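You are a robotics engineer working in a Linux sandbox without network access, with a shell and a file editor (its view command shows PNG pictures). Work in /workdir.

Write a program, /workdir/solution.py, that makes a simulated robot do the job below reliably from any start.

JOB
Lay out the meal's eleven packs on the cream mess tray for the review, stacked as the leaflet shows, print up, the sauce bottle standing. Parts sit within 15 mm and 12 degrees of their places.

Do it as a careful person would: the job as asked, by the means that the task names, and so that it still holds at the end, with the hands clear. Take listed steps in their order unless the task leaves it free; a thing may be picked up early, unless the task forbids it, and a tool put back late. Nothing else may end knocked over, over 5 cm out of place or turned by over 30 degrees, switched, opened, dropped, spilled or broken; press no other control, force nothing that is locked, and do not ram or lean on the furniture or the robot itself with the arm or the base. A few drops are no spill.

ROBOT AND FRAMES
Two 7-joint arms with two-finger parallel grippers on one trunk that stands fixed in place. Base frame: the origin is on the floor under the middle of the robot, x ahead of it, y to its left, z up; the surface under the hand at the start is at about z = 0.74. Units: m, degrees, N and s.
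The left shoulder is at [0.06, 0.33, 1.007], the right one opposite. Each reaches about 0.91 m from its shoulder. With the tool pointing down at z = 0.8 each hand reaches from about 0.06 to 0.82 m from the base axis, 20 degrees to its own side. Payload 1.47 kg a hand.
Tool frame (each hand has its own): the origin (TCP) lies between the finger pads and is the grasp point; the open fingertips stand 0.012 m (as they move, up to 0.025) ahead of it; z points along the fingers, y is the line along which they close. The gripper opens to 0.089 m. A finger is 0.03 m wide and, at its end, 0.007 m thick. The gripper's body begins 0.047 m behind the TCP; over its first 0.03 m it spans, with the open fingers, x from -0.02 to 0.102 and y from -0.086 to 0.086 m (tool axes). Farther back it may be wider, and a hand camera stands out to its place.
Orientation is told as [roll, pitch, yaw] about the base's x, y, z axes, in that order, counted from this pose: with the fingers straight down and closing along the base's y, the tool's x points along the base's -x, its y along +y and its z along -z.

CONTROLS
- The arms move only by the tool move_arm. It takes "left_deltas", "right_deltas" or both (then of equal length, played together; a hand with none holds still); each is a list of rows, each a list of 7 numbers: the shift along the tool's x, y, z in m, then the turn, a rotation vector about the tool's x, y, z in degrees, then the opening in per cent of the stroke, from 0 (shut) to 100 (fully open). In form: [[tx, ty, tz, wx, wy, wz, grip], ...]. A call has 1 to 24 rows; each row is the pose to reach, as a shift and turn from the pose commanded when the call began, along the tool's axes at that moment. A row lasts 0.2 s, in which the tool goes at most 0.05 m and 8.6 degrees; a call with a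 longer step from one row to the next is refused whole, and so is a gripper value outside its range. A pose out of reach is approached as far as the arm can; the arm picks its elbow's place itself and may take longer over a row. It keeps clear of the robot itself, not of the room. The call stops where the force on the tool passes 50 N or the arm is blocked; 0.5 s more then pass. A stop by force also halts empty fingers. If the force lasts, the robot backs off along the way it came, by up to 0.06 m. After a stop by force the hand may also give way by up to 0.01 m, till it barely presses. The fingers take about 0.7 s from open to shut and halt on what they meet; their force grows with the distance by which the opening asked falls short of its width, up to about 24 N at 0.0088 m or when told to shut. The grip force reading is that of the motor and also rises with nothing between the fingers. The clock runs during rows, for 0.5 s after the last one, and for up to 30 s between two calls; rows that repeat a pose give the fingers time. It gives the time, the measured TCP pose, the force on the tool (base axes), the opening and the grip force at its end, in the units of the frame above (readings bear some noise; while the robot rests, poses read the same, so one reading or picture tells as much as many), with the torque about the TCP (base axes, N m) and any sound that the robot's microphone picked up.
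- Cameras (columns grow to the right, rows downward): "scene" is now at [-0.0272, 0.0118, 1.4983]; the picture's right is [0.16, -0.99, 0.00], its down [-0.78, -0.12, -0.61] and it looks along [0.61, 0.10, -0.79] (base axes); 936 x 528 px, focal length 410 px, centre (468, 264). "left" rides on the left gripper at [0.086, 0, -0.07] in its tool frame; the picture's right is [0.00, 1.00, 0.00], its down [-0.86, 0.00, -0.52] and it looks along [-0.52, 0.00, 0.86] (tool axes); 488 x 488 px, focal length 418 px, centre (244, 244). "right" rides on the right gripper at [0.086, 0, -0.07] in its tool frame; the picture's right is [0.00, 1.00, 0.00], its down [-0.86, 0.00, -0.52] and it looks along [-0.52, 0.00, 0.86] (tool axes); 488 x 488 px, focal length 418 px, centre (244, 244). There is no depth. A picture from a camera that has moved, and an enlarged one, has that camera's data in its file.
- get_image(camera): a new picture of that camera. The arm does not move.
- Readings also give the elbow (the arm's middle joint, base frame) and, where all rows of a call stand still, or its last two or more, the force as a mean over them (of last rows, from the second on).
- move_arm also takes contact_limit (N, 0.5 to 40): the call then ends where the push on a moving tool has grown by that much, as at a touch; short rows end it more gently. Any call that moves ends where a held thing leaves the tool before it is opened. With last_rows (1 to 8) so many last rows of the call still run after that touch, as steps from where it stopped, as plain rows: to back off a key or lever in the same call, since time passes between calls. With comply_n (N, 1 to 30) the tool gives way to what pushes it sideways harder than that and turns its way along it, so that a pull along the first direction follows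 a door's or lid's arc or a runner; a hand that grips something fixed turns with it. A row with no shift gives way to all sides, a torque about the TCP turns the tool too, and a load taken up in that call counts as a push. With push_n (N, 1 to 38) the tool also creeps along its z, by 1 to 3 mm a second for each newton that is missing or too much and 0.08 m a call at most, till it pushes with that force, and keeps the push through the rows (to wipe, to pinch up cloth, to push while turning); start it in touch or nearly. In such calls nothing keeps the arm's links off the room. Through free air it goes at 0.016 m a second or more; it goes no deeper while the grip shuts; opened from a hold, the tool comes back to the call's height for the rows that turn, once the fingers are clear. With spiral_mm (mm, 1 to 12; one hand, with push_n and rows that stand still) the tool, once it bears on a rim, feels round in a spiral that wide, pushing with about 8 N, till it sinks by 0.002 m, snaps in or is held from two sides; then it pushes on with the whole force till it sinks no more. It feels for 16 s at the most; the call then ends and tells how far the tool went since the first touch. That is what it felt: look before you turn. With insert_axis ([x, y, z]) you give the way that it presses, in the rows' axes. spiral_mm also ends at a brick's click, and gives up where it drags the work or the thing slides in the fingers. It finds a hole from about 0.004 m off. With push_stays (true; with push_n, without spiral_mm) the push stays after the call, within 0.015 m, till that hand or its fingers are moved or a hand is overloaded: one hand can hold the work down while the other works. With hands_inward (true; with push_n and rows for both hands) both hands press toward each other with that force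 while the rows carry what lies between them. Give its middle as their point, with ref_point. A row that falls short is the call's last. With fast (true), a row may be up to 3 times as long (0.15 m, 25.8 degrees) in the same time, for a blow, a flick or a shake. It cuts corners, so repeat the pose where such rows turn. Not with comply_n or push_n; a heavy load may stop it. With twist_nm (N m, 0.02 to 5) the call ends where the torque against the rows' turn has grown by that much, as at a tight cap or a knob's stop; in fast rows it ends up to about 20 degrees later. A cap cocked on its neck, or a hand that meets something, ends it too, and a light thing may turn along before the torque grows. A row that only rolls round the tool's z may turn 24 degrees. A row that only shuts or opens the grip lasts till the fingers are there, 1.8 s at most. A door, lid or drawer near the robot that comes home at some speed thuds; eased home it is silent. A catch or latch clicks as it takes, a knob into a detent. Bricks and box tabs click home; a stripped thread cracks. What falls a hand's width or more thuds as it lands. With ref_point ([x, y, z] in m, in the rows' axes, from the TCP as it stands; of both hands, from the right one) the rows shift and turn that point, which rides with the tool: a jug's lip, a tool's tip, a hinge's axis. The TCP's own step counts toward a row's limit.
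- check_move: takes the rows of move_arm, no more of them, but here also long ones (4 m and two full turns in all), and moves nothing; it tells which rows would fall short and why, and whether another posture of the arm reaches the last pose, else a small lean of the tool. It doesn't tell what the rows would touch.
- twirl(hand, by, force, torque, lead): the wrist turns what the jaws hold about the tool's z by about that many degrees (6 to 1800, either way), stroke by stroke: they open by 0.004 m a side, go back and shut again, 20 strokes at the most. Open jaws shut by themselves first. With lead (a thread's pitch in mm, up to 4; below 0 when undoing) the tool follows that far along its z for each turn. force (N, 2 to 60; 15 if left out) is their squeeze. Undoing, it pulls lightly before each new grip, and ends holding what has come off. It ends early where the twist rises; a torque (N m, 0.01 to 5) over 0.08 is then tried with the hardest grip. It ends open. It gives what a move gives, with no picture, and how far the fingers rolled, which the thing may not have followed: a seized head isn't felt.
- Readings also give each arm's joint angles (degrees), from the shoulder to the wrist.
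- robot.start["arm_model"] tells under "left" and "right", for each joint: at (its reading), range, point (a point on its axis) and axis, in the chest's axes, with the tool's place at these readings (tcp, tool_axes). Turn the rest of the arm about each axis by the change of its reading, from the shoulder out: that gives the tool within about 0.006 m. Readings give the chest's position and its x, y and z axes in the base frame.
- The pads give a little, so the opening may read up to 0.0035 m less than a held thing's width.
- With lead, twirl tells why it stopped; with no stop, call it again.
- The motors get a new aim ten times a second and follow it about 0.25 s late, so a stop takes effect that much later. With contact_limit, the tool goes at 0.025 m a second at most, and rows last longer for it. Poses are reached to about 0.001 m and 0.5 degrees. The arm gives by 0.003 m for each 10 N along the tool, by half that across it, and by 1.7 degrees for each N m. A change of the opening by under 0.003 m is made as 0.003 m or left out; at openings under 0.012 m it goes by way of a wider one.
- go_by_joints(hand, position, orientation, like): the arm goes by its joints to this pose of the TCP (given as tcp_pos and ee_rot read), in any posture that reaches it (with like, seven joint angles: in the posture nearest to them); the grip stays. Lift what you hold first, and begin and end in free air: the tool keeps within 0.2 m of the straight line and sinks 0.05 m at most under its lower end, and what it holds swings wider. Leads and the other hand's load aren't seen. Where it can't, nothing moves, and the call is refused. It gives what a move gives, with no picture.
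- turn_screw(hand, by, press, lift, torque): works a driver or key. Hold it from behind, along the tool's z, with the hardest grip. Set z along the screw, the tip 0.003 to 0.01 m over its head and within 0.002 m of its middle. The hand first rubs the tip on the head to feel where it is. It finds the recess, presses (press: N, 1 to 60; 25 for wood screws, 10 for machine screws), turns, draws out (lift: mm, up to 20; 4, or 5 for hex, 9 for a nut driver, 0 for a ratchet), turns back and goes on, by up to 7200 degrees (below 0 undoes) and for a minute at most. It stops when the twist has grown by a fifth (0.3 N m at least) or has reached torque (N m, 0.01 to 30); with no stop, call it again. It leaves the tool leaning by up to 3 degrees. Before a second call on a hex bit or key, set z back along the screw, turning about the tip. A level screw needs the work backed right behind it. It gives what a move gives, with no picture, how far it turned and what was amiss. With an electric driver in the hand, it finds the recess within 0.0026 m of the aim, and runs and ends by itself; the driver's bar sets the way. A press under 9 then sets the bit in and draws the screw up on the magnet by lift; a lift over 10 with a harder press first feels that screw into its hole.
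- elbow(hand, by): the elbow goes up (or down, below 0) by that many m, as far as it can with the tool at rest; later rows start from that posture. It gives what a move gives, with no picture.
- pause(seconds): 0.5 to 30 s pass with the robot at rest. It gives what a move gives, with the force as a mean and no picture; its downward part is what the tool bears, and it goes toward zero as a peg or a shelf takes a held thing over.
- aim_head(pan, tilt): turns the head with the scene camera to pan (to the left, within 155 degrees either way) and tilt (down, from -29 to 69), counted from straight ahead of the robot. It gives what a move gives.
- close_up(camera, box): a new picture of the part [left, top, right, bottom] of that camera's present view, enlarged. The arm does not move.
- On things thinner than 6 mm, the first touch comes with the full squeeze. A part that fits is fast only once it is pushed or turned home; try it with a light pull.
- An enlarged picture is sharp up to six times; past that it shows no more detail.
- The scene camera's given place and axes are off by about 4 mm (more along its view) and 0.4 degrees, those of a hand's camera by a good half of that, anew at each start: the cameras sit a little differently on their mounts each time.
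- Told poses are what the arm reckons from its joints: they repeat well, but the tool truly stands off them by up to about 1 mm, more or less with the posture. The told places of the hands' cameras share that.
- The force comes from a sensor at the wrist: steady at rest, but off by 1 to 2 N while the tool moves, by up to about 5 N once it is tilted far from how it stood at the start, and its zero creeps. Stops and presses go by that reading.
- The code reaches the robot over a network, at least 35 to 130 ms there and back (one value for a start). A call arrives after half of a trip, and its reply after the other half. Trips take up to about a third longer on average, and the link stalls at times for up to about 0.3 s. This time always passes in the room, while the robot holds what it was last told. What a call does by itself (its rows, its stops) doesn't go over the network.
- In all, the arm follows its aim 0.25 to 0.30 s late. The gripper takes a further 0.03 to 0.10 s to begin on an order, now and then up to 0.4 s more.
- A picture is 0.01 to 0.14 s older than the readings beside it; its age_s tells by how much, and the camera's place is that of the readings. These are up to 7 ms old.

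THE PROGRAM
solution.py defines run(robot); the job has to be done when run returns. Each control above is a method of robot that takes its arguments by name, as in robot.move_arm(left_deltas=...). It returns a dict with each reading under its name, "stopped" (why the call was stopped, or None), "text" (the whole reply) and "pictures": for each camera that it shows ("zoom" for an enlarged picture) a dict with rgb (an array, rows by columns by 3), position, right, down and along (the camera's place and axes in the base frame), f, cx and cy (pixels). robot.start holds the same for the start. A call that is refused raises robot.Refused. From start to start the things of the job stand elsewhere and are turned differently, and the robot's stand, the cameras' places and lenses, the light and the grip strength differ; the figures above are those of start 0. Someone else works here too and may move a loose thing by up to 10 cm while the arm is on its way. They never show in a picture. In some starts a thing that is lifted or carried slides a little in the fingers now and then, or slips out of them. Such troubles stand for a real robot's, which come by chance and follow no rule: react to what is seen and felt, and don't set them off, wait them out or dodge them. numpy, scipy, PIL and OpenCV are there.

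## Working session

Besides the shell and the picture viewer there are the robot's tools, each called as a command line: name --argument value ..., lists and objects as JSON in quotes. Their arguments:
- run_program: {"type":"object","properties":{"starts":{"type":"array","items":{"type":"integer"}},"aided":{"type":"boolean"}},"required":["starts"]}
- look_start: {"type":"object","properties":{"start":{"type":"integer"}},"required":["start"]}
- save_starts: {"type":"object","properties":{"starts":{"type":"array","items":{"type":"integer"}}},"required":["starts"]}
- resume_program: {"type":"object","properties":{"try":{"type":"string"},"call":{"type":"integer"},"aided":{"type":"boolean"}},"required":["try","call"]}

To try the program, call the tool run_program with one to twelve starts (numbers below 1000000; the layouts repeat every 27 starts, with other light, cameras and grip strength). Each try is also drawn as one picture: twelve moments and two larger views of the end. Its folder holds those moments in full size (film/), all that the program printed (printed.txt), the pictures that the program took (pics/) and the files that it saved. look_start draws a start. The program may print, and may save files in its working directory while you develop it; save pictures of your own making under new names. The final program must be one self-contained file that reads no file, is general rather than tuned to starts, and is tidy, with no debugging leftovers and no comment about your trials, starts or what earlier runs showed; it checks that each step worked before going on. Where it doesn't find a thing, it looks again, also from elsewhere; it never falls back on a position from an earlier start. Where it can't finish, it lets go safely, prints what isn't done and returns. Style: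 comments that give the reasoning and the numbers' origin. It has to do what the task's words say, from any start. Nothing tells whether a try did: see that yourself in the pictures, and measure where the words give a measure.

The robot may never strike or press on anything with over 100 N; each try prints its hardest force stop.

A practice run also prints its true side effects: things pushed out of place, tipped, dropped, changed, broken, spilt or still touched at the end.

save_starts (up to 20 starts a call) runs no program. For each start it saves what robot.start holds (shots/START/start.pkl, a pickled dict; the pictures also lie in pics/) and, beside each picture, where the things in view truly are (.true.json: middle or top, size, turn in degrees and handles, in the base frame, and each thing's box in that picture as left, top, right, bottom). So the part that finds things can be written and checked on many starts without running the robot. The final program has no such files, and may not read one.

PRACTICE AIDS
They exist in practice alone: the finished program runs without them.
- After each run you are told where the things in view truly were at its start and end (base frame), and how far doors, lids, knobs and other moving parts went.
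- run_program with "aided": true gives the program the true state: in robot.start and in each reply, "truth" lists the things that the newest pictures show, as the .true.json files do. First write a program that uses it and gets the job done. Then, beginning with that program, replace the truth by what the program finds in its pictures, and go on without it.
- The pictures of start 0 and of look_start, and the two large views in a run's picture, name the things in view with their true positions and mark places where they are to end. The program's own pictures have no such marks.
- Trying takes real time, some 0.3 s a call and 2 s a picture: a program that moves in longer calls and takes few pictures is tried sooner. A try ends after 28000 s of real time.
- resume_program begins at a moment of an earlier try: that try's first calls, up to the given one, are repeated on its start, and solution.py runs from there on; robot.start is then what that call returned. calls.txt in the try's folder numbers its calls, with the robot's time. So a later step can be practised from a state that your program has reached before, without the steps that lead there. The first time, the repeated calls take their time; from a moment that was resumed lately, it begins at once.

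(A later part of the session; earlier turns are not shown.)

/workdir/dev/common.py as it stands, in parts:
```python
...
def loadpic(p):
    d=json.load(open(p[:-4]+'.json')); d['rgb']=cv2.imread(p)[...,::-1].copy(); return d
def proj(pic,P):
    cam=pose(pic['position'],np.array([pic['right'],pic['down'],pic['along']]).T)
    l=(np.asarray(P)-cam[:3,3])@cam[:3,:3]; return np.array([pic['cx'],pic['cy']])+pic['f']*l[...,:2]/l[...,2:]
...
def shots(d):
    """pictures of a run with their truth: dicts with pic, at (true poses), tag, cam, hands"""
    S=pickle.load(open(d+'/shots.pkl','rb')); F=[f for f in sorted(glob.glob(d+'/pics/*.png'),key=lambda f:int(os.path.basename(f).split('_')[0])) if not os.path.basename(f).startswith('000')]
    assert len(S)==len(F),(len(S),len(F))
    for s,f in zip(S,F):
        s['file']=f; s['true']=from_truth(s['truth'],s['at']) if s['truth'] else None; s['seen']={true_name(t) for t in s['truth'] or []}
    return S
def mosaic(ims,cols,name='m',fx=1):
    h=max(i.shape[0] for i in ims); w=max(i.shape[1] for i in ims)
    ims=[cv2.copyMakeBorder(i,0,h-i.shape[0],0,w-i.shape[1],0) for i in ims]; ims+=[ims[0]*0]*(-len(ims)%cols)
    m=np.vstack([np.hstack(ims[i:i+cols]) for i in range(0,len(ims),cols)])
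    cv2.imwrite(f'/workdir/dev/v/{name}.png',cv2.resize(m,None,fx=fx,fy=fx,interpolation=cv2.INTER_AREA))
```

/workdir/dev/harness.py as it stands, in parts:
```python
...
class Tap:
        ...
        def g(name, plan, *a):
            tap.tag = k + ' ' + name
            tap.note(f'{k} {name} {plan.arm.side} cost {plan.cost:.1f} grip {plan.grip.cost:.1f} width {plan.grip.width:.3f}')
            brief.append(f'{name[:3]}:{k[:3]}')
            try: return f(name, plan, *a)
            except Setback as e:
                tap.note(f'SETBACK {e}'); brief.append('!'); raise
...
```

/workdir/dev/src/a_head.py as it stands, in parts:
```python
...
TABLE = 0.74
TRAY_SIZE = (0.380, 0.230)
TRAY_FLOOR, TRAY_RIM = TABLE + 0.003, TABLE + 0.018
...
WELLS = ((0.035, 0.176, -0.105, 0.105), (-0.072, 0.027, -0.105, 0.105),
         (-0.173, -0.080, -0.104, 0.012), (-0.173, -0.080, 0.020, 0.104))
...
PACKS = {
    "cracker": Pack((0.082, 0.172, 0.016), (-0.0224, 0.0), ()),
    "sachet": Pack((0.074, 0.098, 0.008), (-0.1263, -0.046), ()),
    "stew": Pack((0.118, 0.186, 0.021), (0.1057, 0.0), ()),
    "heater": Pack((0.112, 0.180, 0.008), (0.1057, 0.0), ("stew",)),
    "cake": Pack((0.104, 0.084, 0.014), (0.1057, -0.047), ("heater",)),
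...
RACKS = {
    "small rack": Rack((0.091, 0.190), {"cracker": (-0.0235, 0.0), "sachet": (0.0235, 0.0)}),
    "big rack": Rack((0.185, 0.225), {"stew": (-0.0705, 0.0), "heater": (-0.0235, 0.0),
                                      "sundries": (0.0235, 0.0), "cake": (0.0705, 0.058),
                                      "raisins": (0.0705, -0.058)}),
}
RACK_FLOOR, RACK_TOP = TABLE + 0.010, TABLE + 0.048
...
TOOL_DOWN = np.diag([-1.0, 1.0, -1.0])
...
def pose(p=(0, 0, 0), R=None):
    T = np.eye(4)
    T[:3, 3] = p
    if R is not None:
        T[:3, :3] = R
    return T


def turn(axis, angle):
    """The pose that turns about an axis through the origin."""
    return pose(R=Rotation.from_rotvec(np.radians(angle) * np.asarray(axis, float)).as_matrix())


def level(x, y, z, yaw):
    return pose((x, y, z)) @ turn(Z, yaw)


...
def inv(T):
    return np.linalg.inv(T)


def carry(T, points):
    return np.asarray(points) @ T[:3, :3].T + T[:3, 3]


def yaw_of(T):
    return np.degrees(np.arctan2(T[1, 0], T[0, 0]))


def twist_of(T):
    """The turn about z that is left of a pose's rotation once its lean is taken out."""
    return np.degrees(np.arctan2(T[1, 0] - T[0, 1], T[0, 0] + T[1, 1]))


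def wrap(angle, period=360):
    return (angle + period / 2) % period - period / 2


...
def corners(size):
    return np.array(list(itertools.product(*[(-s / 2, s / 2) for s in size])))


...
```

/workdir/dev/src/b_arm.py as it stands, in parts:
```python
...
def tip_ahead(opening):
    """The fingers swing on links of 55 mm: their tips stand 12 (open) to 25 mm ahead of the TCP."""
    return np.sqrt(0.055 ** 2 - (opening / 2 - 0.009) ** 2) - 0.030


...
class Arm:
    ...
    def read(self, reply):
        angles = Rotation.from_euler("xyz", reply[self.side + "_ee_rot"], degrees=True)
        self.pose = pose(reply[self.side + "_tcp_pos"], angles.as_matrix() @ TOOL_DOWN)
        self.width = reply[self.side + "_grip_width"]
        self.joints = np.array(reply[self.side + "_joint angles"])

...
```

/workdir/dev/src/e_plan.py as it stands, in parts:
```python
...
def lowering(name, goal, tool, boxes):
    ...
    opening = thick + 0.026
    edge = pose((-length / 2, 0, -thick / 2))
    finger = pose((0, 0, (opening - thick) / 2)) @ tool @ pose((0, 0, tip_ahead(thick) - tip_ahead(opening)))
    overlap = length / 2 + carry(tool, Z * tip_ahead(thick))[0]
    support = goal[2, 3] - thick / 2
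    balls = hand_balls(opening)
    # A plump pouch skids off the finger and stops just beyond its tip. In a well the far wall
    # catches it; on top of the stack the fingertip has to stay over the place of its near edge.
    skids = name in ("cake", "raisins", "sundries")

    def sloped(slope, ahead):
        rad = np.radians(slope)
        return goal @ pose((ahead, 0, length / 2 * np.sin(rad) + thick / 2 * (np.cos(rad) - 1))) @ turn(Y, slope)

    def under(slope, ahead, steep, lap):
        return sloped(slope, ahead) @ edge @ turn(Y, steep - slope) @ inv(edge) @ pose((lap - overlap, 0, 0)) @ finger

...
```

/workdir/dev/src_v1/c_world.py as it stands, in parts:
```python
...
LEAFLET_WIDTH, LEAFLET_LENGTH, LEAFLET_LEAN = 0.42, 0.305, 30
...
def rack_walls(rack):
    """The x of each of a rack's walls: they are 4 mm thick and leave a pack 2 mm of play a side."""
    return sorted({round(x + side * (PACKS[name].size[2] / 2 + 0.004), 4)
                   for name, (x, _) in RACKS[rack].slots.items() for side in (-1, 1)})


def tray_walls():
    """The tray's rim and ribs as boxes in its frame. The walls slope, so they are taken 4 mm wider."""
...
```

View /workdir/dev/v/m.png

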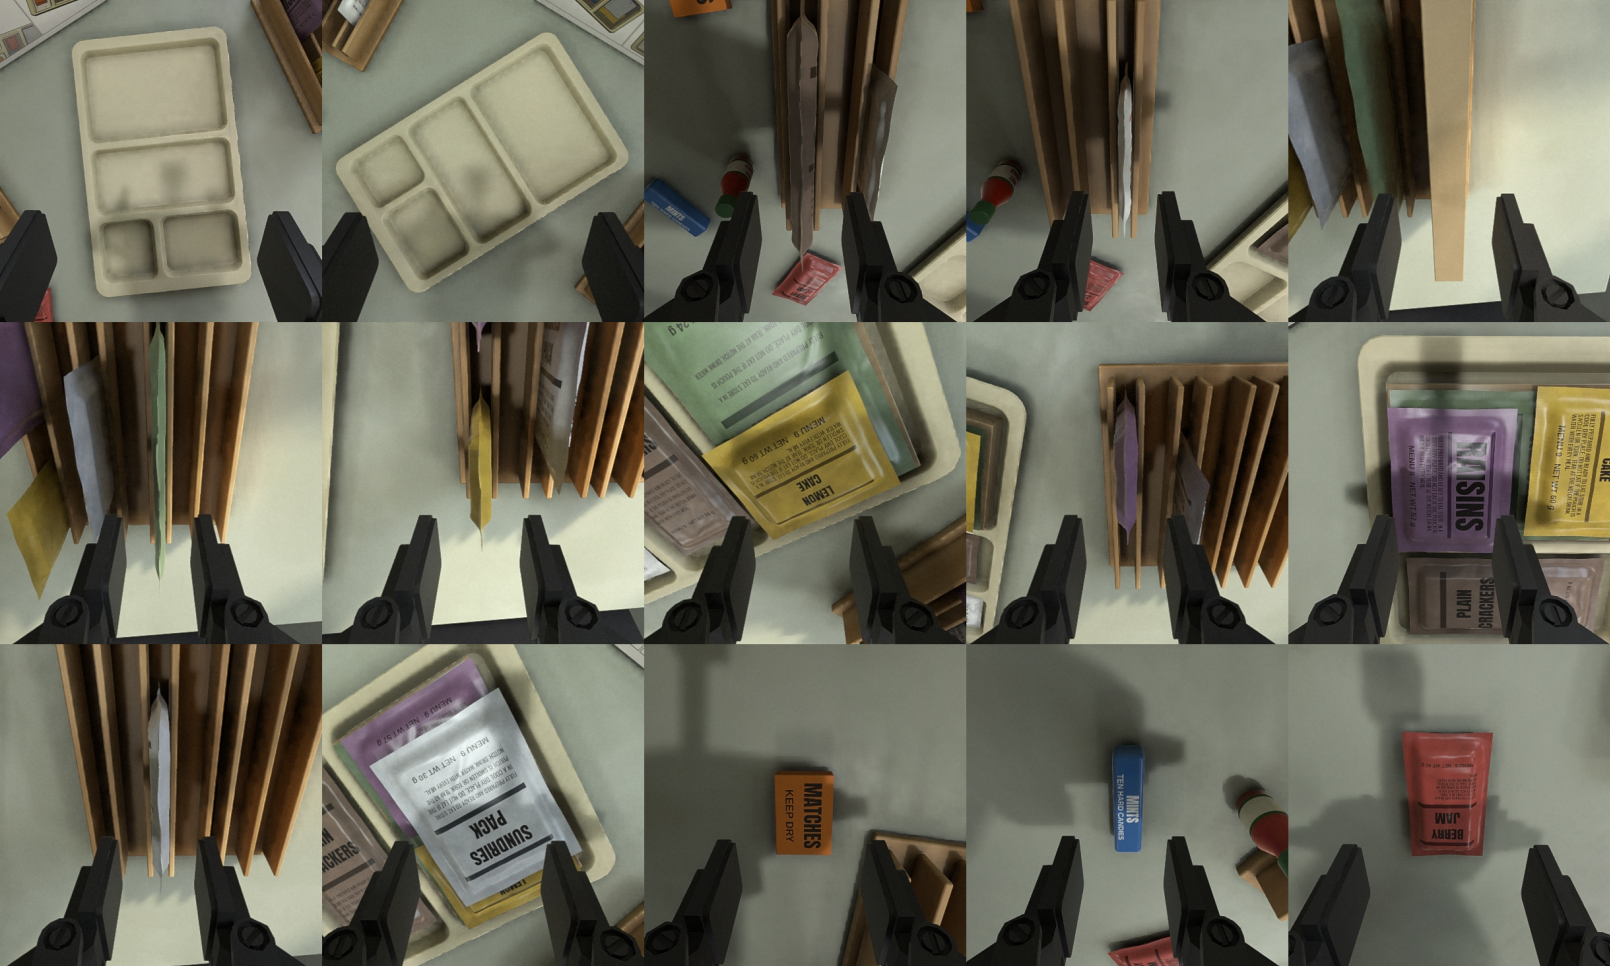

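View /workdir/dev/v/m2.png

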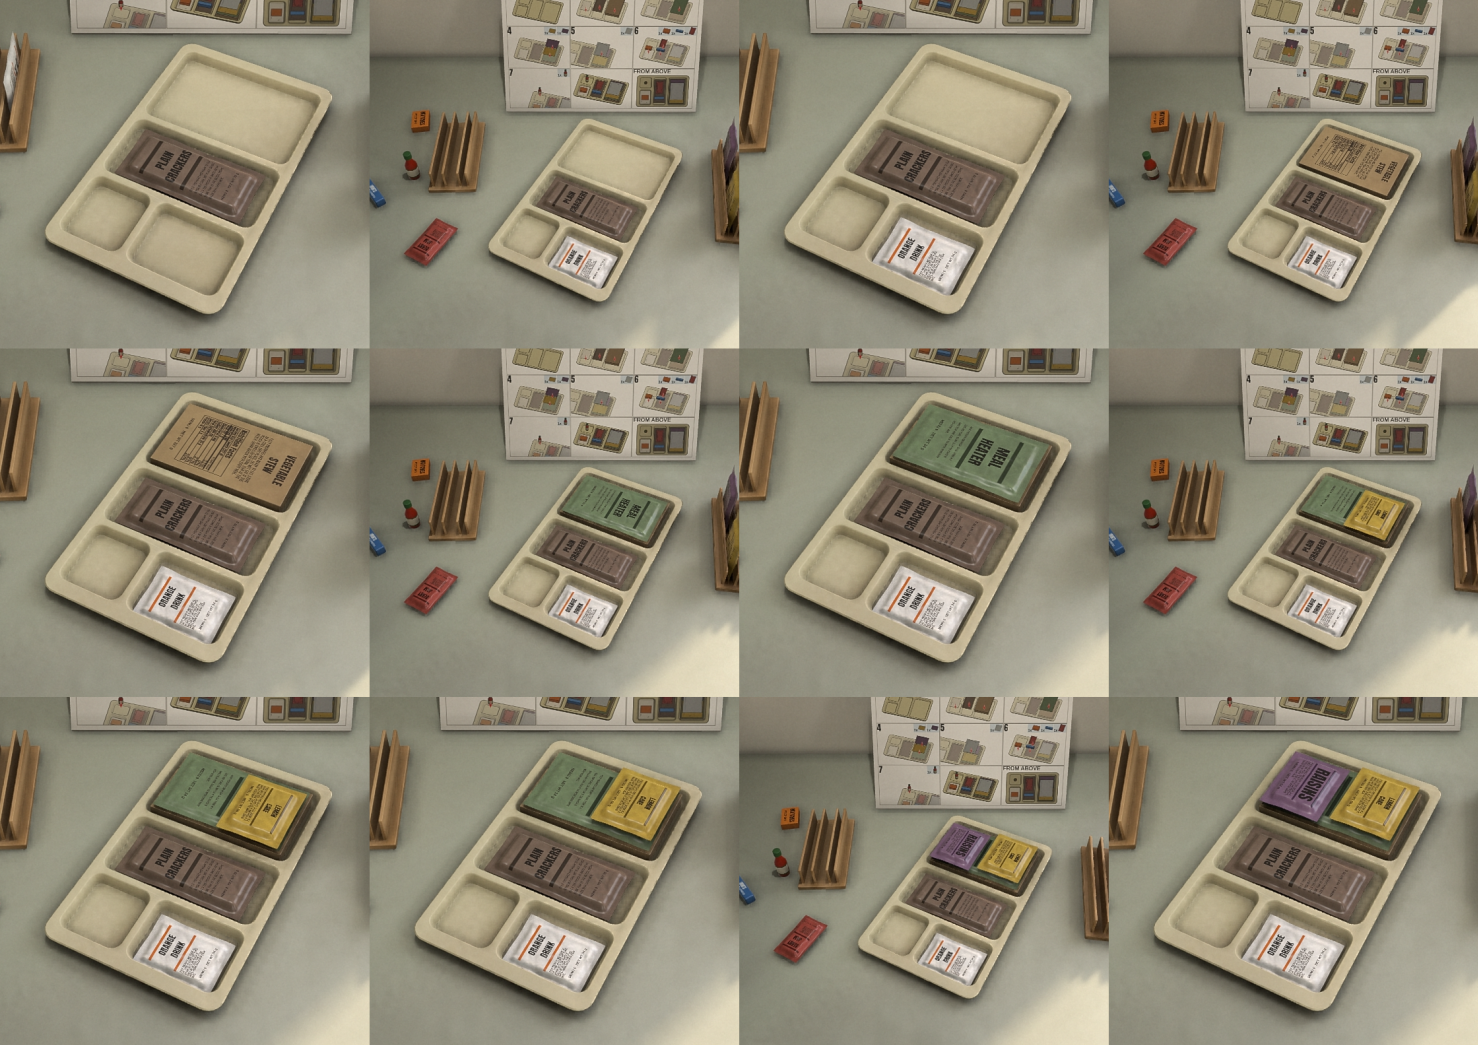

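```bash
cd /workdir/dev; cat > src/d_eyes.py <<'E'


# ---------------------------------------------------------------------------------------------
# Seeing
# ---------------------------------------------------------------------------------------------

# A tint is (ln red/green, ln blue/green) less that of the table, which takes out both brightness
# and a camera's colour cast. Each surface is a line of tints, from shade to warm light or sheen.
TINTS = {
    "table": [(-0.02, 0.03), (0.03, -0.04), (0.07, -0.13)],
    "tray": [(0.05, -0.06), (0.10, -0.18)],
    "wood": [(0.22, -0.20), (0.48, -0.65)],
    "cracker": [(0.15, 0.0), (0.25, -0.12)],
    "sachet": [(0.0, 0.15), (0.03, 0.07), (0.10, 0.02)],
    "stew": [(0.17, -0.11), (0.20, -0.40)],
    "heater": [(-0.06, -0.08), (-0.13, -0.17), (0.05, -0.28)],
    "cake": [(0.17, -0.40), (0.24, -0.90)],
    "raisins": [(0.12, 0.20), (0.20, 0.08), (0.24, 0.31), (0.35, 0.45)],
    "sundries": [(0.0, 0.15), (0.03, 0.07), (0.10, 0.02)],
    "matches": [(0.42, -0.50), (0.65, -1.10)],
    "mints": [(-0.08, 0.20), (-0.60, 0.55)],
    "jam": [(0.55, 0.0), (0.95, -0.08)],
    "bottle": [(0.65, -0.30), (1.05, -0.38), (1.20, -0.45)],
    "cap": [(-0.25, -0.25), (-0.42, -0.50)],
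    "label": [(-0.02, 0.03), (0.10, -0.10)],
}
SURFACES = [*TINTS, "other"]
CARTONS = ("stew", "matches", "mints")
# The bottle from its foot up, as (surface, from, to, diameter).
BOTTLE = (("bottle", 0, 0.006, 0.023), ("label", 0.006, 0.027, 0.023), ("bottle", 0.027, 0.043, 0.023),
          ("bottle", 0.043, 0.054, 0.016), ("cap", 0.054, 0.065, 0.014))
SCATTER = np.random.default_rng(0).random((3000, 3)) - 0.5
NEIGHBOURS = np.array(list(itertools.product((0, -1, 1), repeat=3)))


def likeness_table(line):
    """How like a surface each tint is, in steps of 0.01 from -2 on. Strong tints scatter more."""
    canvas = cv2.polylines(np.ones((400, 400), np.uint8), [np.int32(np.round(line, 2) * 100 + 200.5)], False, 0)
    scatter = 0.03 + 0.08 * np.hypot(*np.mgrid[-2:2:0.01, -2:2:0.01])
    return np.exp(-0.5 * (cv2.distanceTransform(canvas, cv2.DIST_L2, 5) / 100 / scatter) ** 2).astype(np.float32)


LIKENESS = [likeness_table(line) for line in TINTS.values()] + [np.full((400, 400), 0.3, np.float32)]


def shape(name):
    """What a thing looks like, as boxes (surface, pose, size) in its own frame."""
    if name == "bottle":
        # Seen from all round, a square is on average as wide as a circle of 4 / pi times its side.
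        return [(surface, pose(Z * ((a + b - PACKS[name].size[2]) / 2)), (0.8 * d, 0.8 * d, b - a))
                for surface, a, b, d in BOTTLE]
    if name in CARTONS:
        return [(name, np.eye(4), PACKS[name].size)]
    if name in PACKS:
        # A pouch is a flat seam at half its height round a pillow.
        x, y, z = PACKS[name].size
        return [(name, np.eye(4), (x, y, 0.002)), (name, np.eye(4), (x - 0.022, y - 0.022, 0.85 * z))]
    if name in RACKS:
        (width, length), height = RACKS[name].size, RACK_TOP - TABLE
        return [("wood", pose(Z * (RACK_FLOOR - TABLE) / 2), (width, length, RACK_FLOOR - TABLE))] + [
            ("wood", pose((x, 0, height / 2)), (0.004, length - 0.016, height)) for x in rack_walls(name)]
    if name == "tray":
        return [("tray", np.eye(4), (*TRAY_SIZE, 2 * (TRAY_FLOOR - TABLE)))] + [
            ("tray", T, np.subtract(size, (0.008, 0.008, 0))) for T, size in tray_walls()]
    return [("other", turn(Y, LEAFLET_LEAN) @ pose(Z * LEAFLET_LENGTH / 2),
             (0.004, LEAFLET_WIDTH + 0.01, LEAFLET_LENGTH + 0.01))]


def shapes(at):
    return [(surface, T @ part, size) for name, T in at.items() for surface, part, size in shape(name)]


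def finger_shapes(arm):
    """The fingers and their links as they stand in their own camera's view."""
    tip, half = tip_ahead(arm.width), arm.width / 2
    return [("other", arm.pose @ pose((0, side * (half + y), tip - z)), size) for side in (-1, 1)
            for y, z, size in ((0.005, 0.025, (0.034, 0.014, 0.054)), (0.03, 0.05, (0.034, 0.05, 0.05)))]


def cast(origin, rays, parts):
    """How far each ray (a column) runs till it meets one of the parts, and the number of that
    surface. The parts' poses may be stacks, which gives a row for each."""
    depth, surfaces = np.full(rays.shape[1], np.inf, np.float32), np.zeros(rays.shape[1], int)
    for surface, T, size in parts:
        back = np.swapaxes(T[..., :3, :3], -1, -2).astype(np.float32)
        per_metre = 1 / (back @ rays + 1e-9)
        middle = (back @ np.float32(T[..., :3, 3] - origin)[..., None]) * per_metre
        half = np.abs(per_metre) * np.float32(size)[:, None] / 2
        near, far = (middle - half).max(-2), (middle + half).min(-2)
        met = (near < np.minimum(far, depth)) & (near > 0)
        depth, surfaces = np.where(met, near, depth), np.where(met, SURFACES.index(surface), surfaces)
    return depth, surfaces


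def level_poses(x, y, z, yaw):
    """A stack of level poses."""
    x, y, z, yaw = [values.ravel() for values in np.broadcast_arrays(x, y, z, np.radians(yaw))]
    poses = np.tile(np.eye(4), (len(x), 1, 1))
    poses[:, :3, 3], poses[:, :3, :3] = np.c_[x, y, z], Rotation.from_rotvec(np.outer(yaw, Z)).as_matrix()
    return poses


def climb(score, T, steps, radius):
    """The level pose near T that scores best, found by ever smaller shifts and turns. A turn
    moves the points at the radius as far as a shift does."""
    for step in steps:
        for _ in range(6):
            poses = T @ level_poses(*step * NEIGHBOURS.T[:2], 0, np.degrees(step / radius) * NEIGHBOURS[:, 2])
            best = np.argmax(score(poses))
            T = poses[best]
            if best == 0:
                break
    return T


def border(x0, x1, y0, y1, out, count):
    """Points along a rectangle's sides, clear of its corners, set outward by a distance."""
    s = np.linspace(0.12, 0.88, count)
    xs, ys = x0 + s * (x1 - x0), y0 + s * (y1 - y0)
    return np.array([(x, y, 0) for x in xs for y in (y0 - out, y1 + out)]
                    + [(x, y, 0) for y in ys for x in (x0 - out, x1 + out)])


# fit: how much better the thing explains what is seen of it than what lies behind does, at most 1;
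# shown: the share of it that is in view; gain: their product, by which sightings are compared.
Sighting = namedtuple("Sighting", "gain fit shown at")


class View:
    """A picture, and the ways to find things in it."""

    def __init__(self, picture, shift=(0, 0, 0), in_front=()):
        self.camera = pose(np.add(picture["position"], shift),
                           np.array([picture["right"], picture["down"], picture["along"]]).T)
        self.f, self.centre = picture["f"], np.array([picture["cx"], picture["cy"]])
        self.fixed = [("table", pose((0.7, 0, TABLE - 0.05)), (4, 4, 0.1)), *in_front]
        logs = np.log(picture["rgb"].astype(np.float32) + 2)
        self.light = cv2.GaussianBlur(logs.mean(2), (0, 0), 0.7)
        self.tint = cv2.GaussianBlur(logs[..., ::2] - logs[..., 1:2], (0, 0), 1.0)
        self.like = None

    def balance(self, white):
        """Take the table's tint as neutral, and rate each pixel against each surface."""
        self.tint = self.tint - np.float32(white)
        red, blue = np.clip(self.tint * 100 + 200.5, 0, 399).astype(int).transpose(2, 0, 1)
        self.like = np.array([cv2.GaussianBlur(table[blue, red], (0, 0), 1.2) for table in LIKENESS])

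    def pixels(self, points):
        local = (points - self.camera[:3, 3]) @ self.camera[:3, :3]
        return self.centre + self.f * local[..., :2] / np.maximum(local[..., 2:], 0.01)

    def within(self, pixels):
        return ((pixels >= 0) & (pixels < self.light.shape[::-1])).all(-1)

    def sample(self, image, poses, points):
        """An image's values at points that ride with each of the poses."""
        pixels = np.float32(self.pixels(points @ poses[:, :3, :3].transpose(0, 2, 1) + poses[:, None, :3, 3]) - 0.5)
        return cv2.remap(image, pixels, None, cv2.INTER_LINEAR, borderMode=cv2.BORDER_REPLICATE)

    def step(self, image, poses, inner, outer, most):
        """By how much an image is lighter at the inner points than at the outer ones. Each pair
        counts only up to a limit, so that one strong edge can't stand in for a whole outline."""
        rise = self.sample(image, poses, inner) - self.sample(image, poses, outer)
        return np.tanh(np.maximum(rise / most, -0.3)).mean(1)

    def behind(self, pixels, others):
        """The rays through pixels, how far they run among the other things and how well those fit."""
        rays = np.float32(self.camera[:3, :3] @ np.c_[(pixels + 0.5 - self.centre) / self.f, np.ones(len(pixels))].T)
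        depth, surfaces = cast(self.camera[:3, 3], rays, self.fixed + others)
        return rays, depth, surfaces, self.like[surfaces, pixels[:, 1], pixels[:, 0]]

    def fit(self, parts, T, others, steps=(0.008, 0.004, 0.002, 0.001, 0.0005)):
        """Move a thing from a level pose to where it explains the picture best. Rays are cast at
        it among the others, so whatever hides it or lies behind it is allowed for."""
        bounds = np.concatenate([carry(part, corners(size)) for _, part, size in parts])
        middle, extent = (bounds.max(0) + bounds.min(0)) / 2, np.ptp(bounds, axis=0)
        for stage in filter(len, (steps[:2], steps[2:])):
            pixels = self.pixels(carry(T, middle + SCATTER * (extent + 5 * stage[0] * (X + Y))))
            pixels, count = pixels[self.within(pixels)].astype(int), len(pixels)
            rays, depth, _, rival = self.behind(pixels, others)
            gains = self.like[:, pixels[:, 1], pixels[:, 0]] - rival

            def rate(poses):
                own, surfaces = cast(self.camera[:3, 3], rays, [(s, poses @ part, size) for s, part, size in parts])
                return np.where(own < depth, np.take_along_axis(gains, surfaces, 0), 0).sum(1), own

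            T = climb(lambda poses: rate(poses)[0], T, stage, extent[:2].max() / 2)
        (total,), (own,) = rate(T[None])
        seen = (own < depth).sum()
        fit, shown = total / max(seen, 1), seen / max(np.isfinite(own).sum(), 1) * len(pixels) / count
        return Sighting(fit * shown, fit, shown, T)

    def patches(self, surface, width, others, count=3):
        """Where on the other things a surface's tint shows most, in patches of about that width."""
        grid = np.mgrid[1:self.light.shape[0]:4, 1:self.light.shape[1]:4]
        pixels = grid.reshape(2, -1)[::-1].T
        rays, depth, surfaces, rival = self.behind(pixels, others)
        points = self.camera[:3, 3] + (rays * np.minimum(depth, 9)).T
        open_to_it = (surfaces != SURFACES.index("other")) & (np.abs(points[:, :2] - (0.65, 0)) < (0.45, 0.7)).all(1)
        gain = np.maximum(self.like[SURFACES.index(surface), pixels[:, 1], pixels[:, 0]] - rival, 0) * open_to_it
        blur = 0.3 * width * self.f / 4 / np.median(depth)
        gain = cv2.GaussianBlur(gain.reshape(grid.shape[1:]), (0, 0), blur).ravel()
        for _ in range(count):
            best = np.argmax(gain)
            if gain[best] > 0.05:
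                yield points[best]
            gain[np.linalg.norm(points - points[best], axis=1) < width] = 0

    def tray(self, guess=None):
        """The tray's pose and the share of its outline that shows. Its tint is close to that of
        the table in warm light, so it is found by the step at its rim: lighter and more yellow."""
        image = self.light + 3 * (self.tint[..., 0] - self.tint[..., 1])
        x, y = np.divide(TRAY_SIZE, 2)
        rim = Z * (TRAY_RIM - TABLE)

        def outline(poses, gap, count=12):
            return self.step(image, poses, *[border(-x, x, -y, y, out, count) + rim for out in (-gap, gap)], 0.4)

        def wells(poses):
            return self.step(self.light, poses, *[np.concatenate([border(*well, out, 6) for well in WELLS]) + rim
                                                  for out in (0.003, -0.004)], 0.15)

        xs, ys = np.mgrid[0.34:0.80:0.01, -0.28:0.28:0.01]
        if guess is None or outline(guess[None], 0.006)[0] < 0.5:
            yaws = range(0, 180, 4) if guess is None else yaw_of(guess) + np.arange(-32, 33, 4)
            grids = [level_poses(xs, ys, TABLE, yaw) for yaw in yaws]
            bests = np.array([grid[np.argmax(outline(grid, 0.008, 6))] for grid in grids])
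            T = bests[np.argmax(outline(bests, 0.008))]
        else:
            T = guess
        T = climb(lambda poses: outline(poses, 0.005) + outline(poses, 0.0015), T, (0.004, 0.002), x)
        T = climb(lambda poses: outline(poses, 0.0015, 30), T, (0.001, 0.0005, 0.00025), x)
        if guess is None:
            both = np.array([T, T @ turn(Z, 180)])
            T = both[np.argmax(wells(both))]
        return T, outline(T[None], 0.003)[0]

    def leaflet(self):
        """The leaflet's pose: a light sheet full of drawings that leans at the table's far side."""
        ink = cv2.GaussianBlur(np.minimum(np.abs(self.light - cv2.GaussianBlur(self.light, (0, 0), 2)), 0.15), (0, 0), 3)

        def sheet(out):
            return carry(turn(Y, LEAFLET_LEAN - 90), border(0, LEAFLET_LENGTH, -LEAFLET_WIDTH / 2, LEAFLET_WIDTH / 2, out, 12))

        def score(poses):
            return self.step(self.light, poses, sheet(-0.005), sheet(0.006), 0.3) + 10 * self.sample(ink, poses, sheet(-0.06)).mean(1)

        xs, ys = np.mgrid[0.62:1.02:0.006, -0.3:0.3:0.008]
        grids = [level_poses(xs, ys, TABLE, yaw) for yaw in range(-9, 10, 3)]
        bests = np.array([grid[np.argmax(score(grid))] for grid in grids])
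        T = climb(score, bests[np.argmax(score(bests))], (0.004, 0.002), LEAFLET_WIDTH / 2)
        return T, score(T[None])[0]
E
cat > t_tray.py <<'E'
exec(open('/workdir/dev/common.py').read())
LF=json.load(open('/workdir/dev/leaflets.json'))
runs=sorted(d for d in glob.glob('/workdir/runs/01[78]_*') if os.path.exists(d+'/shots.pkl'))
def err(T,U): o=inv(U)@T; return '%5.1f %5.1f %6.1f'%(*(T[:2,3]-U[:2,3])*1e3,wrap(yaw_of(o)))
for d in runs:
    S=shots(d); s0=int(d.split('start')[1])%27
    if len(S)<5: continue
    true=S[0]['true']['tray']; t0=time.time()
    v=View(loadpic(S[0]['file'])); T,q=v.leaflet(); g=LF[str(s0)]; out=[d[-11:],'leaf',err(T,level(g[0],g[1],TABLE,g[2])),'%.2f'%q]
    t1=time.time()
    v=View(loadpic(S[3]['file'])); T,q=v.tray(); out+=['| zoom',err(T,true),'%.2f'%q]; t2=time.time()
    for i in (1,2):
        v=View(loadpic(S[i]['file'])); U,q=v.tray(T); out+=['| hand',err(U,true),'%.2f'%q]
    print(*out,'t %.1f %.1f'%(t1-t0,t2-t1))
E
export OMP_NUM_THREADS=1; python3 t_tray.py
```

```text
017_start32 leaf   5.8  -2.0    0.5 1.64 | zoom  -6.7   0.7    0.2 0.92 | hand   1.1  -2.9    0.2 0.87 | hand  -2.7   0.7    0.5 0.92 t 0.5 0.5
017_start33 leaf  -8.1 -14.1   -1.6 1.72 | zoom  -7.0  -4.2    0.2 0.95 | hand   2.1  -0.8   -0.1 0.93 | hand   4.3  -2.1    0.2 0.77 t 0.4 0.5
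017_start38 leaf  -2.0   6.0    0.0 1.55 | zoom  -7.6   0.2    0.4 0.94 | hand  -1.3  -2.4    0.2 0.94 | hand   0.2  -1.7    0.2 0.87 t 0.4 0.4
017_start41 leaf -10.2  -6.1    1.1 1.49 | zoom  -6.1  -2.5   -0.1 0.93 | hand  -3.1  -1.7    0.1 0.91 | hand   0.5   2.4    0.2 0.94 t 0.3 0.4
017_start58 leaf   4.0 -10.0    0.5 1.50 | zoom  -1.6  -5.9   -0.2 0.93 | hand  -2.8  -1.1   -0.5 0.94 | hand  -2.1  -1.4   -0.0 0.96 t 0.4 0.4
017_start62 leaf -24.0 -16.0    1.6 1.52 | zoom  -8.3  -4.5    0.0 0.94 | hand   2.3   0.8    0.0 0.92 | hand   1.5   2.0    0.2 0.94 t 0.4 0.4
017_start73 leaf -15.9  -6.0    1.4 1.56 | zoom -10.1  -3.5   -0.5 0.92 | hand  -1.5  -0.3   -0.4 0.74 | hand  -0.0  -0.3   -0.4 0.93 t 0.4 0.4
017_start74 leaf  10.2   3.9    1.6 1.41 | zoom   7.5   2.3    0.6 0.83 | hand  -1.1   0.5    0.4 0.91 | hand   1.1  -0.2    0.4 0.88 t 0.4 0.4
018_start32 leaf   5.7  -4.0    0.5 1.64 | zoom  -6.6   0.5    0.2 0.93 | hand   0.5  -1.0    0.2 0.87 | hand  -1.2   0.9    0.8 0.93 t 0.4 0.5
018_start33 leaf  -8.1 -14.1   -1.6 1.72 | zoom  -7.0  -4.2    0.2 0.95 | hand   1.9  -0.8    0.0 0.92 | hand   4.6  -2.8    0.2 0.73 t 0.4 0.4
018_start38 leaf  -2.0   6.0    0.0 1.55 | zoom  -7.6   0.2    0.3 0.94 | hand  -1.5  -2.4    0.3 0.94 | hand   0.2  -1.8    0.4 0.85 t 0.4 0.4
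018_start41 leaf -10.2  -6.1    1.1 1.49 | zoom  -6.1  -2.5   -0.1 0.93 | hand  -3.4  -1.7   -0.1 0.90 | hand   0.3   2.4    0.3 0.94 t 0.4 0.4
018_start58 leaf   4.0 -10.0    0.0 1.43 | zoom  -1.6  -5.9   -0.2 0.93 | hand  -2.1   0.8   -0.2 0.93 | hand  -2.0  -1.2   -0.0 0.96 t 0.4 0.5
018_start62 leaf -24.0 -16.0    1.6 1.51 | zoom  -8.3  -4.5    0.0 0.94 | hand   2.0   0.8    0.0 0.90 | hand   1.3   2.0    0.2 0.94 t 0.4 0.4
018_start73 leaf -15.7  -4.0    0.8 1.56 | zoom -10.0  -3.8   -0.5 0.92 | hand  -1.8  -0.6   -0.4 0.74 | hand   0.2  -0.2   -0.4 0.93 t 0.4 0.4
018_start74 leaf  10.2   3.9    1.6 1.41 | zoom   7.5   2.4    0.6 0.83 | hand  -0.9  -0.1    0.3 0.93 | hand   0.9  -0.1    0.4 0.89 t 0.4 0.4
```

```bash
cd /workdir/dev; python3 - <<'E'
import re
p='src/d_eyes.py'; s=open(p).read()
s=s.replace('''# shown: the share of it that is in view; gain: their product, by which sightings are compared.
Sighting = namedtuple("Sighting", "gain fit shown at")''','''# shown: the share of it that is in view; move: the motion that takes it to where it is seen.
Sighting = namedtuple("Sighting", "fit shown move")''')
a=s.index('    def fit(self, parts'); b=s.index('    def patches(')
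s=s[:a]+'''    def fit(self, at, others, steps=(0.008, 0.004, 0.002, 0.001, 0.0005)):
        """Shift and turn things as one to where they explain the picture best. Rays are cast at
        them among the others, so whatever hides them or lies behind them is allowed for."""
        first = next(iter(at.values()))
        start = T = level(*first[:3, 3], twist_of(first))
        parts = shapes({name: inv(start) @ thing for name, thing in at.items()})
        bounds = np.concatenate([carry(part, corners(size)) for _, part, size in parts])
        middle, extent = (bounds.max(0) + bounds.min(0)) / 2, np.ptp(bounds, axis=0)
        for stage in filter(len, (steps[:2], steps[2:])):
            pixels = self.pixels(carry(T, middle + SCATTER * (extent + 5 * stage[0] * (X + Y))))
            pixels = pixels[self.within(pixels)].astype(int)
            rays, depth, _, rival = self.behind(pixels, others)
            gains = self.like[:, pixels[:, 1], pixels[:, 0]] - rival

            def rate(poses):
                own, surfaces = cast(self.camera[:3, 3], rays, [(s, poses @ part, size) for s, part, size in parts])
                return np.where(own < depth, np.take_along_axis(gains, surfaces, 0), 0).sum(1), own

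            T = climb(lambda poses: rate(poses)[0], T, stage, extent[:2].max() / 2)
        (total,), (own,) = rate(T[None])
        seen, whole = (own < depth).sum(), np.isfinite(own).sum() * len(SCATTER) / max(len(pixels), 1)
        return Sighting(total / max(seen, 1), seen / max(whole, 1), T @ inv(start))

    def table_tint(self, others):
        pixels = self.pixels((0.6, 0, TABLE) + SCATTER * (0.5, 1.0, 0))
        pixels = pixels[self.within(pixels)].astype(int)
        bare = cast(self.camera[:3, 3], self.rays(pixels), self.fixed + others)[1] == SURFACES.index("table")
        return np.median(self.tint[pixels[bare, 1], pixels[bare, 0]], axis=0)

'''+s[b:]
s=s.replace('''    def behind(self, pixels, others):
        """The rays through pixels, how far they run among the other things and how well those fit."""
        rays = np.float32(self.camera[:3, :3] @ np.c_[(pixels + 0.5 - self.centre) / self.f, np.ones(len(pixels))].T)
''','''    def rays(self, pixels):
        return np.float32(self.camera[:3, :3] @ np.c_[(pixels + 0.5 - self.centre) / self.f, np.ones(len(pixels))].T)

    def behind(self, pixels, others):
        """The rays through pixels, how far they run among the other things and how well those fit."""
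        rays = self.rays(pixels)
''')
open(p,'w').write(s)
E
cat > t_fit.py <<'E'
"""local fits from the true pose plus noise, over recorded runs"""
exec(open('/workdir/dev/common.py').read())
from multiprocessing import Pool
class FA: pass
def fake_arm(s,side):
    a=FA(); p,r,w=s['hands'][side]; a.pose=pose(p,Rotation.from_euler('xyz',r,degrees=True).as_matrix()@TOOL_DOWN); a.width=w; return a
def work(d):
    S=shots(d); rng=np.random.default_rng(1); res=[]
    if len(S)<6: return res
    white={}; true=S[3]['true']
    v=View(loadpic(S[3]['file'])); white['scene']=v.table_tint(shapes(true)); T,_=v.tray(); shift=true['tray'][:3,3]-T[:3,3]
    for i in (1,2):
        v=View(loadpic(S[i]['file']),in_front=finger_shapes(fake_arm(S[i],S[i]['cam']))); white[S[i]['cam']]=v.table_tint(shapes(true))
    for i,s in enumerate(S):
        if i<3: continue
        true=s['true']; tag=s['tag'].split(); tgt=tag[-1] if tag else None
        if s['cam']=='zoom':
            if not(i+1<len(S) and S[i+1]['cam']=='zoom' and (S[i-1]['cam']=='zoom' or i==3 or tag[0]=='slide')): continue
            pic=loadpic(s['file'])
            if pic['f']>900: continue
            v=View(pic,shift); v.balance(white['scene']); names=[tgt] if tgt else list(RACKS)+list(PACKS)
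            if i>len(S)-3: names=list(PACKS)+list(RACKS)
        else:
            v=View(loadpic(s['file']),in_front=finger_shapes(fake_arm(s,s['cam']))); v.balance(white[s['cam']]); names=[tgt]
        for n in names:
            if n not in true: continue
            grp=[n]+([p for p in RACKS[n].slots if p in true and abs(true[p][2,2])<.5] if n in RACKS else [])
            c=true[n][:3,3]; N=pose(c+np.r_[rng.normal(0,.005,2),0])@turn(Z,rng.normal(0,2))@pose(-c)
            t0=time.time(); g=v.fit({k:N@true[k] for k in grp},shapes({k:T for k,T in true.items() if k not in grp}))
            est=g.move@N@true[n]; L=level(*c,twist_of(true[n])); dl=carry(inv(L),est[:3,3])*1e3; dw=(est[:3,3]-c)*1e3
            state='rack' if n in RACKS else 'stand' if abs(true[n][2,2])<.5 else 'table' if c[2]-PACKS[n].size[2]/2<TABLE+.001 else 'tray'
            if i>len(S)-3 and n!=tgt: state='end'
            res.append(dict(d=d,i=i,n=n,cam='scene' if s['cam']=='zoom' else 'hand',state=state,e=(*dl[:2],wrap(yaw_of(g.move@N)),*dw[:2]),fit=g.fit,shown=g.shown,t=time.time()-t0,est=est,file=s['file']))
    return res
if __name__=='__main__':
    runs=sorted(d for d in glob.glob('/workdir/runs/018_*') if os.path.exists(d+'/shots.pkl'))
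    R=sum(Pool(2).map(work,runs),[]); pickle.dump(R,open('/tmp/fit.pkl','wb'))
    for k in sorted({(r['cam'],r['state'],r['n']) for r in R}):
        rs=[r for r in R if (r['cam'],r['state'],r['n'])==k]; e=np.array([r['e'] for r in rs]); f=np.array([r['fit'] for r in rs]); sh=np.array([r['shown'] for r in rs])
        print('%-5s %-5s %-10s'%k,'%2d'%len(rs),'own sd %4.1f %4.1f yaw %4.1f'%tuple(np.sqrt((e[:,:3]**2).mean(0))),'max %4.1f %4.1f %4.1f'%tuple(np.abs(e[:,:3]).max(0)),'bias xy %4.1f %4.1f'%tuple(e[:,3:].mean(0)),'fit %.2f/%.2f shown %.2f t %.2f'%(f.min(),f.mean(),sh.min(),np.mean([r['t'] for r in rs])))
E
export OMP_NUM_THREADS=1; time python3 t_fit.py
```

```text
hand  stand cake       19 own sd  1.3  5.4 yaw  1.0 max  2.4  8.8  2.6 bias xy -3.1  0.5 fit 0.68/0.76 shown 0.92 t 0.10
hand  stand cracker    15 own sd  1.8  3.8 yaw  0.4 max  3.4  8.1  1.0 bias xy -1.4 -1.9 fit 0.60/0.62 shown 0.89 t 0.08
hand  stand heater      8 own sd  1.1 22.7 yaw  0.5 max  2.2 52.5  1.0 bias xy 14.2  1.3 fit 0.51/0.67 shown 0.62 t 0.08
hand  stand raisins     8 own sd  0.9  3.2 yaw  0.7 max  1.4  5.6  0.9 bias xy -2.2  0.1 fit 0.61/0.73 shown 1.00 t 0.10
hand  stand sachet      8 own sd  1.9  6.6 yaw  0.8 max  3.5  8.5  1.5 bias xy -6.4 -0.8 fit 0.45/0.56 shown 0.99 t 0.09
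hand  stand stew        8 own sd  1.1  8.4 yaw  0.5 max  1.7 22.3  0.7 bias xy  1.8 -1.4 fit 0.44/0.51 shown 0.80 t 0.05
hand  stand sundries   15 own sd  1.0  3.5 yaw  0.5 max  2.2  5.3  0.8 bias xy -3.2  0.4 fit 0.55/0.72 shown 1.00 t 0.09
hand  table bottle      8 own sd  1.2  1.9 yaw 38.7 max  1.9  4.4 58.1 bias xy  0.3  0.2 fit 0.04/0.23 shown 1.00 t 0.13
hand  table jam        10 own sd  1.3  1.7 yaw  0.3 max  2.4  2.9  0.5 bias xy  0.0 -0.7 fit 0.66/0.75 shown 1.00 t 0.06
hand  table matches    10 own sd  1.3  1.7 yaw  0.5 max  2.2  3.0  0.8 bias xy  0.5 -0.9 fit 0.56/0.78 shown 1.00 t 0.04
hand  table mints      11 own sd  1.6  1.6 yaw  0.3 max  3.3  3.1  0.6 bias xy -0.2 -0.7 fit 0.67/0.75 shown 1.00 t 0.04
hand  tray  cake        6 own sd  2.2  1.2 yaw  0.5 max  3.7  2.5  0.7 bias xy -0.4  0.2 fit 0.73/0.80 shown 0.94 t 0.07
hand  tray  heater      1 own sd  0.9  0.8 yaw  0.0 max  0.9  0.8  0.0 bias xy  1.0  0.8 fit 0.71/0.71 shown 0.93 t 0.06
hand  tray  jam         6 own sd  0.6  1.2 yaw  0.5 max  0.9  1.5  1.0 bias xy  0.2 -1.2 fit 0.58/0.59 shown 1.00 t 0.06
hand  tray  mints       7 own sd  0.7  1.6 yaw  0.5 max  1.5  1.9  1.0 bias xy -0.8 -1.5 fit 0.82/0.83 shown 1.00 t 0.04
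hand  tray  raisins     8 own sd  1.7  1.4 yaw  0.8 max  3.3  2.4  1.3 bias xy -0.2  0.3 fit 0.55/0.73 shown 0.91 t 0.06
hand  tray  sundries    6 own sd  1.9  1.2 yaw  0.6 max  3.4  1.9  1.0 bias xy -0.4  0.0 fit 0.76/0.86 shown 0.95 t 0.07
scene end   big rack    8 own sd  2.1  3.3 yaw  0.4 max  3.7  8.1  0.7 bias xy  0.3  0.6 fit 0.69/0.82 shown 1.00 t 0.19
scene end   cake        8 own sd  1.7  1.1 yaw  0.8 max  3.2  1.7  1.6 bias xy  0.5 -0.0 fit 0.67/0.78 shown 0.40 t 0.06
scene end   cracker     8 own sd  1.6  1.1 yaw  0.6 max  2.9  2.3  0.9 bias xy  0.8 -0.1 fit 0.54/0.61 shown 0.51 t 0.06
scene end   heater      8 own sd  2.0  1.6 yaw  0.7 max  3.4  2.7  1.7 bias xy  2.0 -0.1 fit 0.35/0.56 shown 0.09 t 0.06
scene end   jam         8 own sd  0.8  0.6 yaw  0.7 max  1.7  1.2  1.7 bias xy  0.3  0.2 fit 0.76/0.83 shown 1.00 t 0.06
scene end   matches     8 own sd  2.4  1.1 yaw  1.4 max  3.2  1.7  2.2 bias xy  2.2  0.1 fit 0.54/0.66 shown 1.00 t 0.04
scene end   mints       8 own sd  1.6  0.7 yaw  0.5 max  2.5  1.5  0.8 bias xy  1.2 -0.2 fit 0.59/0.65 shown 1.00 t 0.04
scene end   raisins     8 own sd  1.7  1.5 yaw  0.6 max  2.9  2.4  1.0 bias xy  1.3  0.7 fit 0.70/0.80 shown 0.24 t 0.06
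scene end   sachet      8 own sd  2.6  1.2 yaw  0.3 max  5.4  1.6  0.7 bias xy  2.0 -0.5 fit 0.57/0.69 shown 0.64 t 0.06
scene end   small rack  8 own sd  1.5  1.1 yaw  0.5 max  2.6  2.0  0.8 bias xy  0.6 -0.3 fit 0.71/0.85 shown 1.00 t 0.12
scene end   stew        8 own sd  5.6  1.1 yaw  0.6 max  7.6  1.5  1.0 bias xy  5.1 -0.1 fit 0.11/0.51 shown 0.10 t 0.04
scene end   sundries    8 own sd  2.4  1.4 yaw  0.8 max  4.4  3.8  1.5 bias xy  1.2  0.2 fit 0.59/0.83 shown 0.78 t 0.06
scene rack  big rack    8 own sd  1.9  3.4 yaw  0.4 max  3.7  8.1  0.6 bias xy  2.2 -0.5 fit 0.58/0.64 shown 0.93 t 0.46
scene rack  small rack  8 own sd  1.8  2.7 yaw  0.5 max  3.5  3.9  0.7 bias xy  2.1  0.1 fit 0.56/0.71 shown 1.00 t 0.23
scene stand cake        8 own sd  1.5  3.3 yaw  1.2 max  3.3  5.6  2.1 bias xy  2.8 -0.6 fit 0.68/0.74 shown 0.84 t 0.08
scene stand cracker     8 own sd  2.2  3.9 yaw  1.6 max  4.2 10.1  2.6 bias xy  1.5 -1.1 fit 0.20/0.45 shown 0.70 t 0.10
scene stand heater      8 own sd  2.0  4.3 yaw  0.6 max  3.4  8.0  0.9 bias xy -0.6  1.2 fit 0.25/0.48 shown 0.69 t 0.07
scene stand raisins     8 own sd  2.3  4.8 yaw  2.2 max  3.5  6.9  4.1 bias xy -0.1  0.2 fit 0.44/0.54 shown 0.77 t 0.08
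scene stand sachet      8 own sd  2.7  4.3 yaw  5.1 max  6.6  7.3 14.1 bias xy  1.4 -1.6 fit -0.03/0.56 shown 0.60 t 0.08
scene stand stew        8 own sd  5.0  3.5 yaw  3.2 max 10.1  5.9  6.8 bias xy  0.1 -1.8 fit 0.38/0.50 shown 0.45 t 0.05
scene stand sundries    8 own sd  2.4 10.8 yaw  1.9 max  4.6 28.4  3.6 bias xy  4.7 -1.6 fit 0.31/0.42 shown 0.64 t 0.10
scene table bottle      8 own sd  3.0  3.0 yaw 50.9 max  5.7  5.1 102.4 bias xy  3.0 -0.5 fit 0.16/0.32 shown 1.00 t 0.14
scene table jam         9 own sd  1.4  1.9 yaw  0.8 max  2.5  3.1  1.3 bias xy  1.2 -0.3 fit 0.72/0.79 shown 1.00 t 0.06
scene table matches     9 own sd  2.5  2.2 yaw  1.4 max  4.3  3.6  2.8 bias xy  1.8 -0.5 fit 0.56/0.73 shown 0.99 t 0.04
scene table mints      10 own sd  2.9  1.6 yaw  0.9 max  4.4  3.0  1.6 bias xy  2.1 -0.2 fit 0.66/0.74 shown 1.00 t 0.04
scene tray  bottle      8 own sd  1.8  1.1 yaw 42.0 max  2.5  2.5 59.6 bias xy  1.6 -0.6 fit 0.35/0.39 shown 1.00 t 0.14
scene tray  cake       14 own sd  2.1  1.0 yaw  0.6 max  3.8  2.4  1.6 bias xy  0.3  0.3 fit 0.79/0.85 shown 1.00 t 0.06
scene tray  cracker     7 own sd  1.3  0.8 yaw  0.3 max  2.6  1.2  0.5 bias xy  0.8  0.0 fit 0.72/0.79 shown 1.00 t 0.07
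scene tray  heater      9 own sd  1.4  0.6 yaw  0.5 max  3.0  1.2  1.1 bias xy  0.7  0.1 fit 0.80/0.84 shown 1.00 t 0.07
scene tray  jam        13 own sd  1.1  0.5 yaw  0.9 max  1.7  1.1  1.7 bias xy  0.7  0.1 fit 0.78/0.81 shown 1.00 t 0.06
scene tray  matches     8 own sd  2.3  1.0 yaw  1.1 max  3.3  1.5  2.5 bias xy  2.1  0.1 fit 0.54/0.66 shown 1.00 t 0.04
scene tray  mints      15 own sd  2.3  0.6 yaw  0.8 max  3.4  1.2  1.9 bias xy  2.2 -0.0 fit 0.60/0.70 shown 1.00 t 0.04
scene tray  raisins    16 own sd  1.6  0.8 yaw  0.7 max  3.6  1.8  1.8 bias xy  0.9  0.4 fit 0.80/0.86 shown 1.00 t 0.06
scene tray  sachet      8 own sd  2.3  1.0 yaw  0.5 max  4.4  1.5  1.1 bias xy  1.4 -0.2 fit 0.66/0.75 shown 0.91 t 0.06
scene tray  stew        8 own sd  3.8  0.5 yaw  0.3 max  5.8  0.8  0.3 bias xy  2.7 -0.2 fit 0.58/0.64 shown 0.97 t 0.05
scene tray  sundries   13 own sd  2.7  0.6 yaw  0.7 max  5.0  1.5  1.1 bias xy  2.3  0.1 fit 0.77/0.87 shown 1.00 t 0.06
real	0m44.187s
user	1m17.839s
sys	0m3.405s
```

```bash
cd /workdir/dev; cat >> common.py <<'E'
class FA: pass
def fake_arm(s,side):
    a=FA(); p,r,w=s['hands'][side]; a.pose=pose(p,Rotation.from_euler('xyz',r,degrees=True).as_matrix()@TOOL_DOWN); a.width=w; return a
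def overlay(pic,v,parts,gamma=.7,col=(0,255,255),im=None):
    h,w=v.light.shape; px=np.mgrid[:h,:w].reshape(2,-1)[::-1].T
    lab=cast(v.camera[:3,3],v.rays(px),v.fixed+parts)[1].reshape(h,w)
    if im is None: im=np.uint8(255*(pic['rgb'][...,::-1]/255)**gamma).copy()
    e=np.zeros((h,w),bool); e[1:]|=lab[1:]!=lab[:-1]; e[:,1:]|=lab[:,1:]!=lab[:,:-1]; im[e]=col; return im
E
cat > /tmp/a.py <<'E'
exec(open('/workdir/dev/common.py').read())
R=pickle.load(open('/tmp/fit.pkl','rb'))
ims=[]
for n,st in [('heater','stand'),('stew','stand'),('cake','stand'),('sachet','stand'),('cracker','stand'),('bottle','table')]:
    rs=[r for r in R if r['cam']=='hand' and r['n']==n and r['state']==st]
    rs.sort(key=lambda r:-abs(r['e'][1]) if n!='bottle' else r['fit'])
    for r in rs[:2 if n in('heater','bottle') else 1]:
        s=shots(r['d'])[r['i']]; pic=loadpic(r['file']); v=View(pic,in_front=finger_shapes(fake_arm(s,s['cam'])))
        ims.append(overlay(pic,v,shapes(s['true']))); print(n,r['d'],np.round(r['e'],1),r['fit'])
mosaic(ims,4,'m',.9)
E
python3 /tmp/a.py
```

```text
heater /workdir/runs/018_start62 [  1.2 -52.5   1.   50.7  13.8] 0.7544200347838489
heater /workdir/runs/018_start41 [  1.  -22.    0.   21.8  -2.4] 0.5093996117472166
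stew /workdir/runs/018_start41 [ -0.5 -22.3  -0.7  22.   -4. ] 0.4415837056116051
cake /workdir/runs/018_start33 [ 0.8  8.8  0.1 -8.8 -0.4] 0.7930384633112094
sachet /workdir/runs/018_start58 [ 0.2 -8.5 -0.4 -8.5 -0.5] 0.5059575515181038
cracker /workdir/runs/018_start74 [-0.2  8.1  1.   6.5 -4.7] 0.6911294557319927
bottle /workdir/runs/018_start73 [ 0.9 -0.4 32.4 -0.5  0.9] 0.038772888374447895
bottle /workdir/runs/018_start41 [ -1.9   1.2 -33.1  -0.5  -2.1] 0.12800892435575256
```

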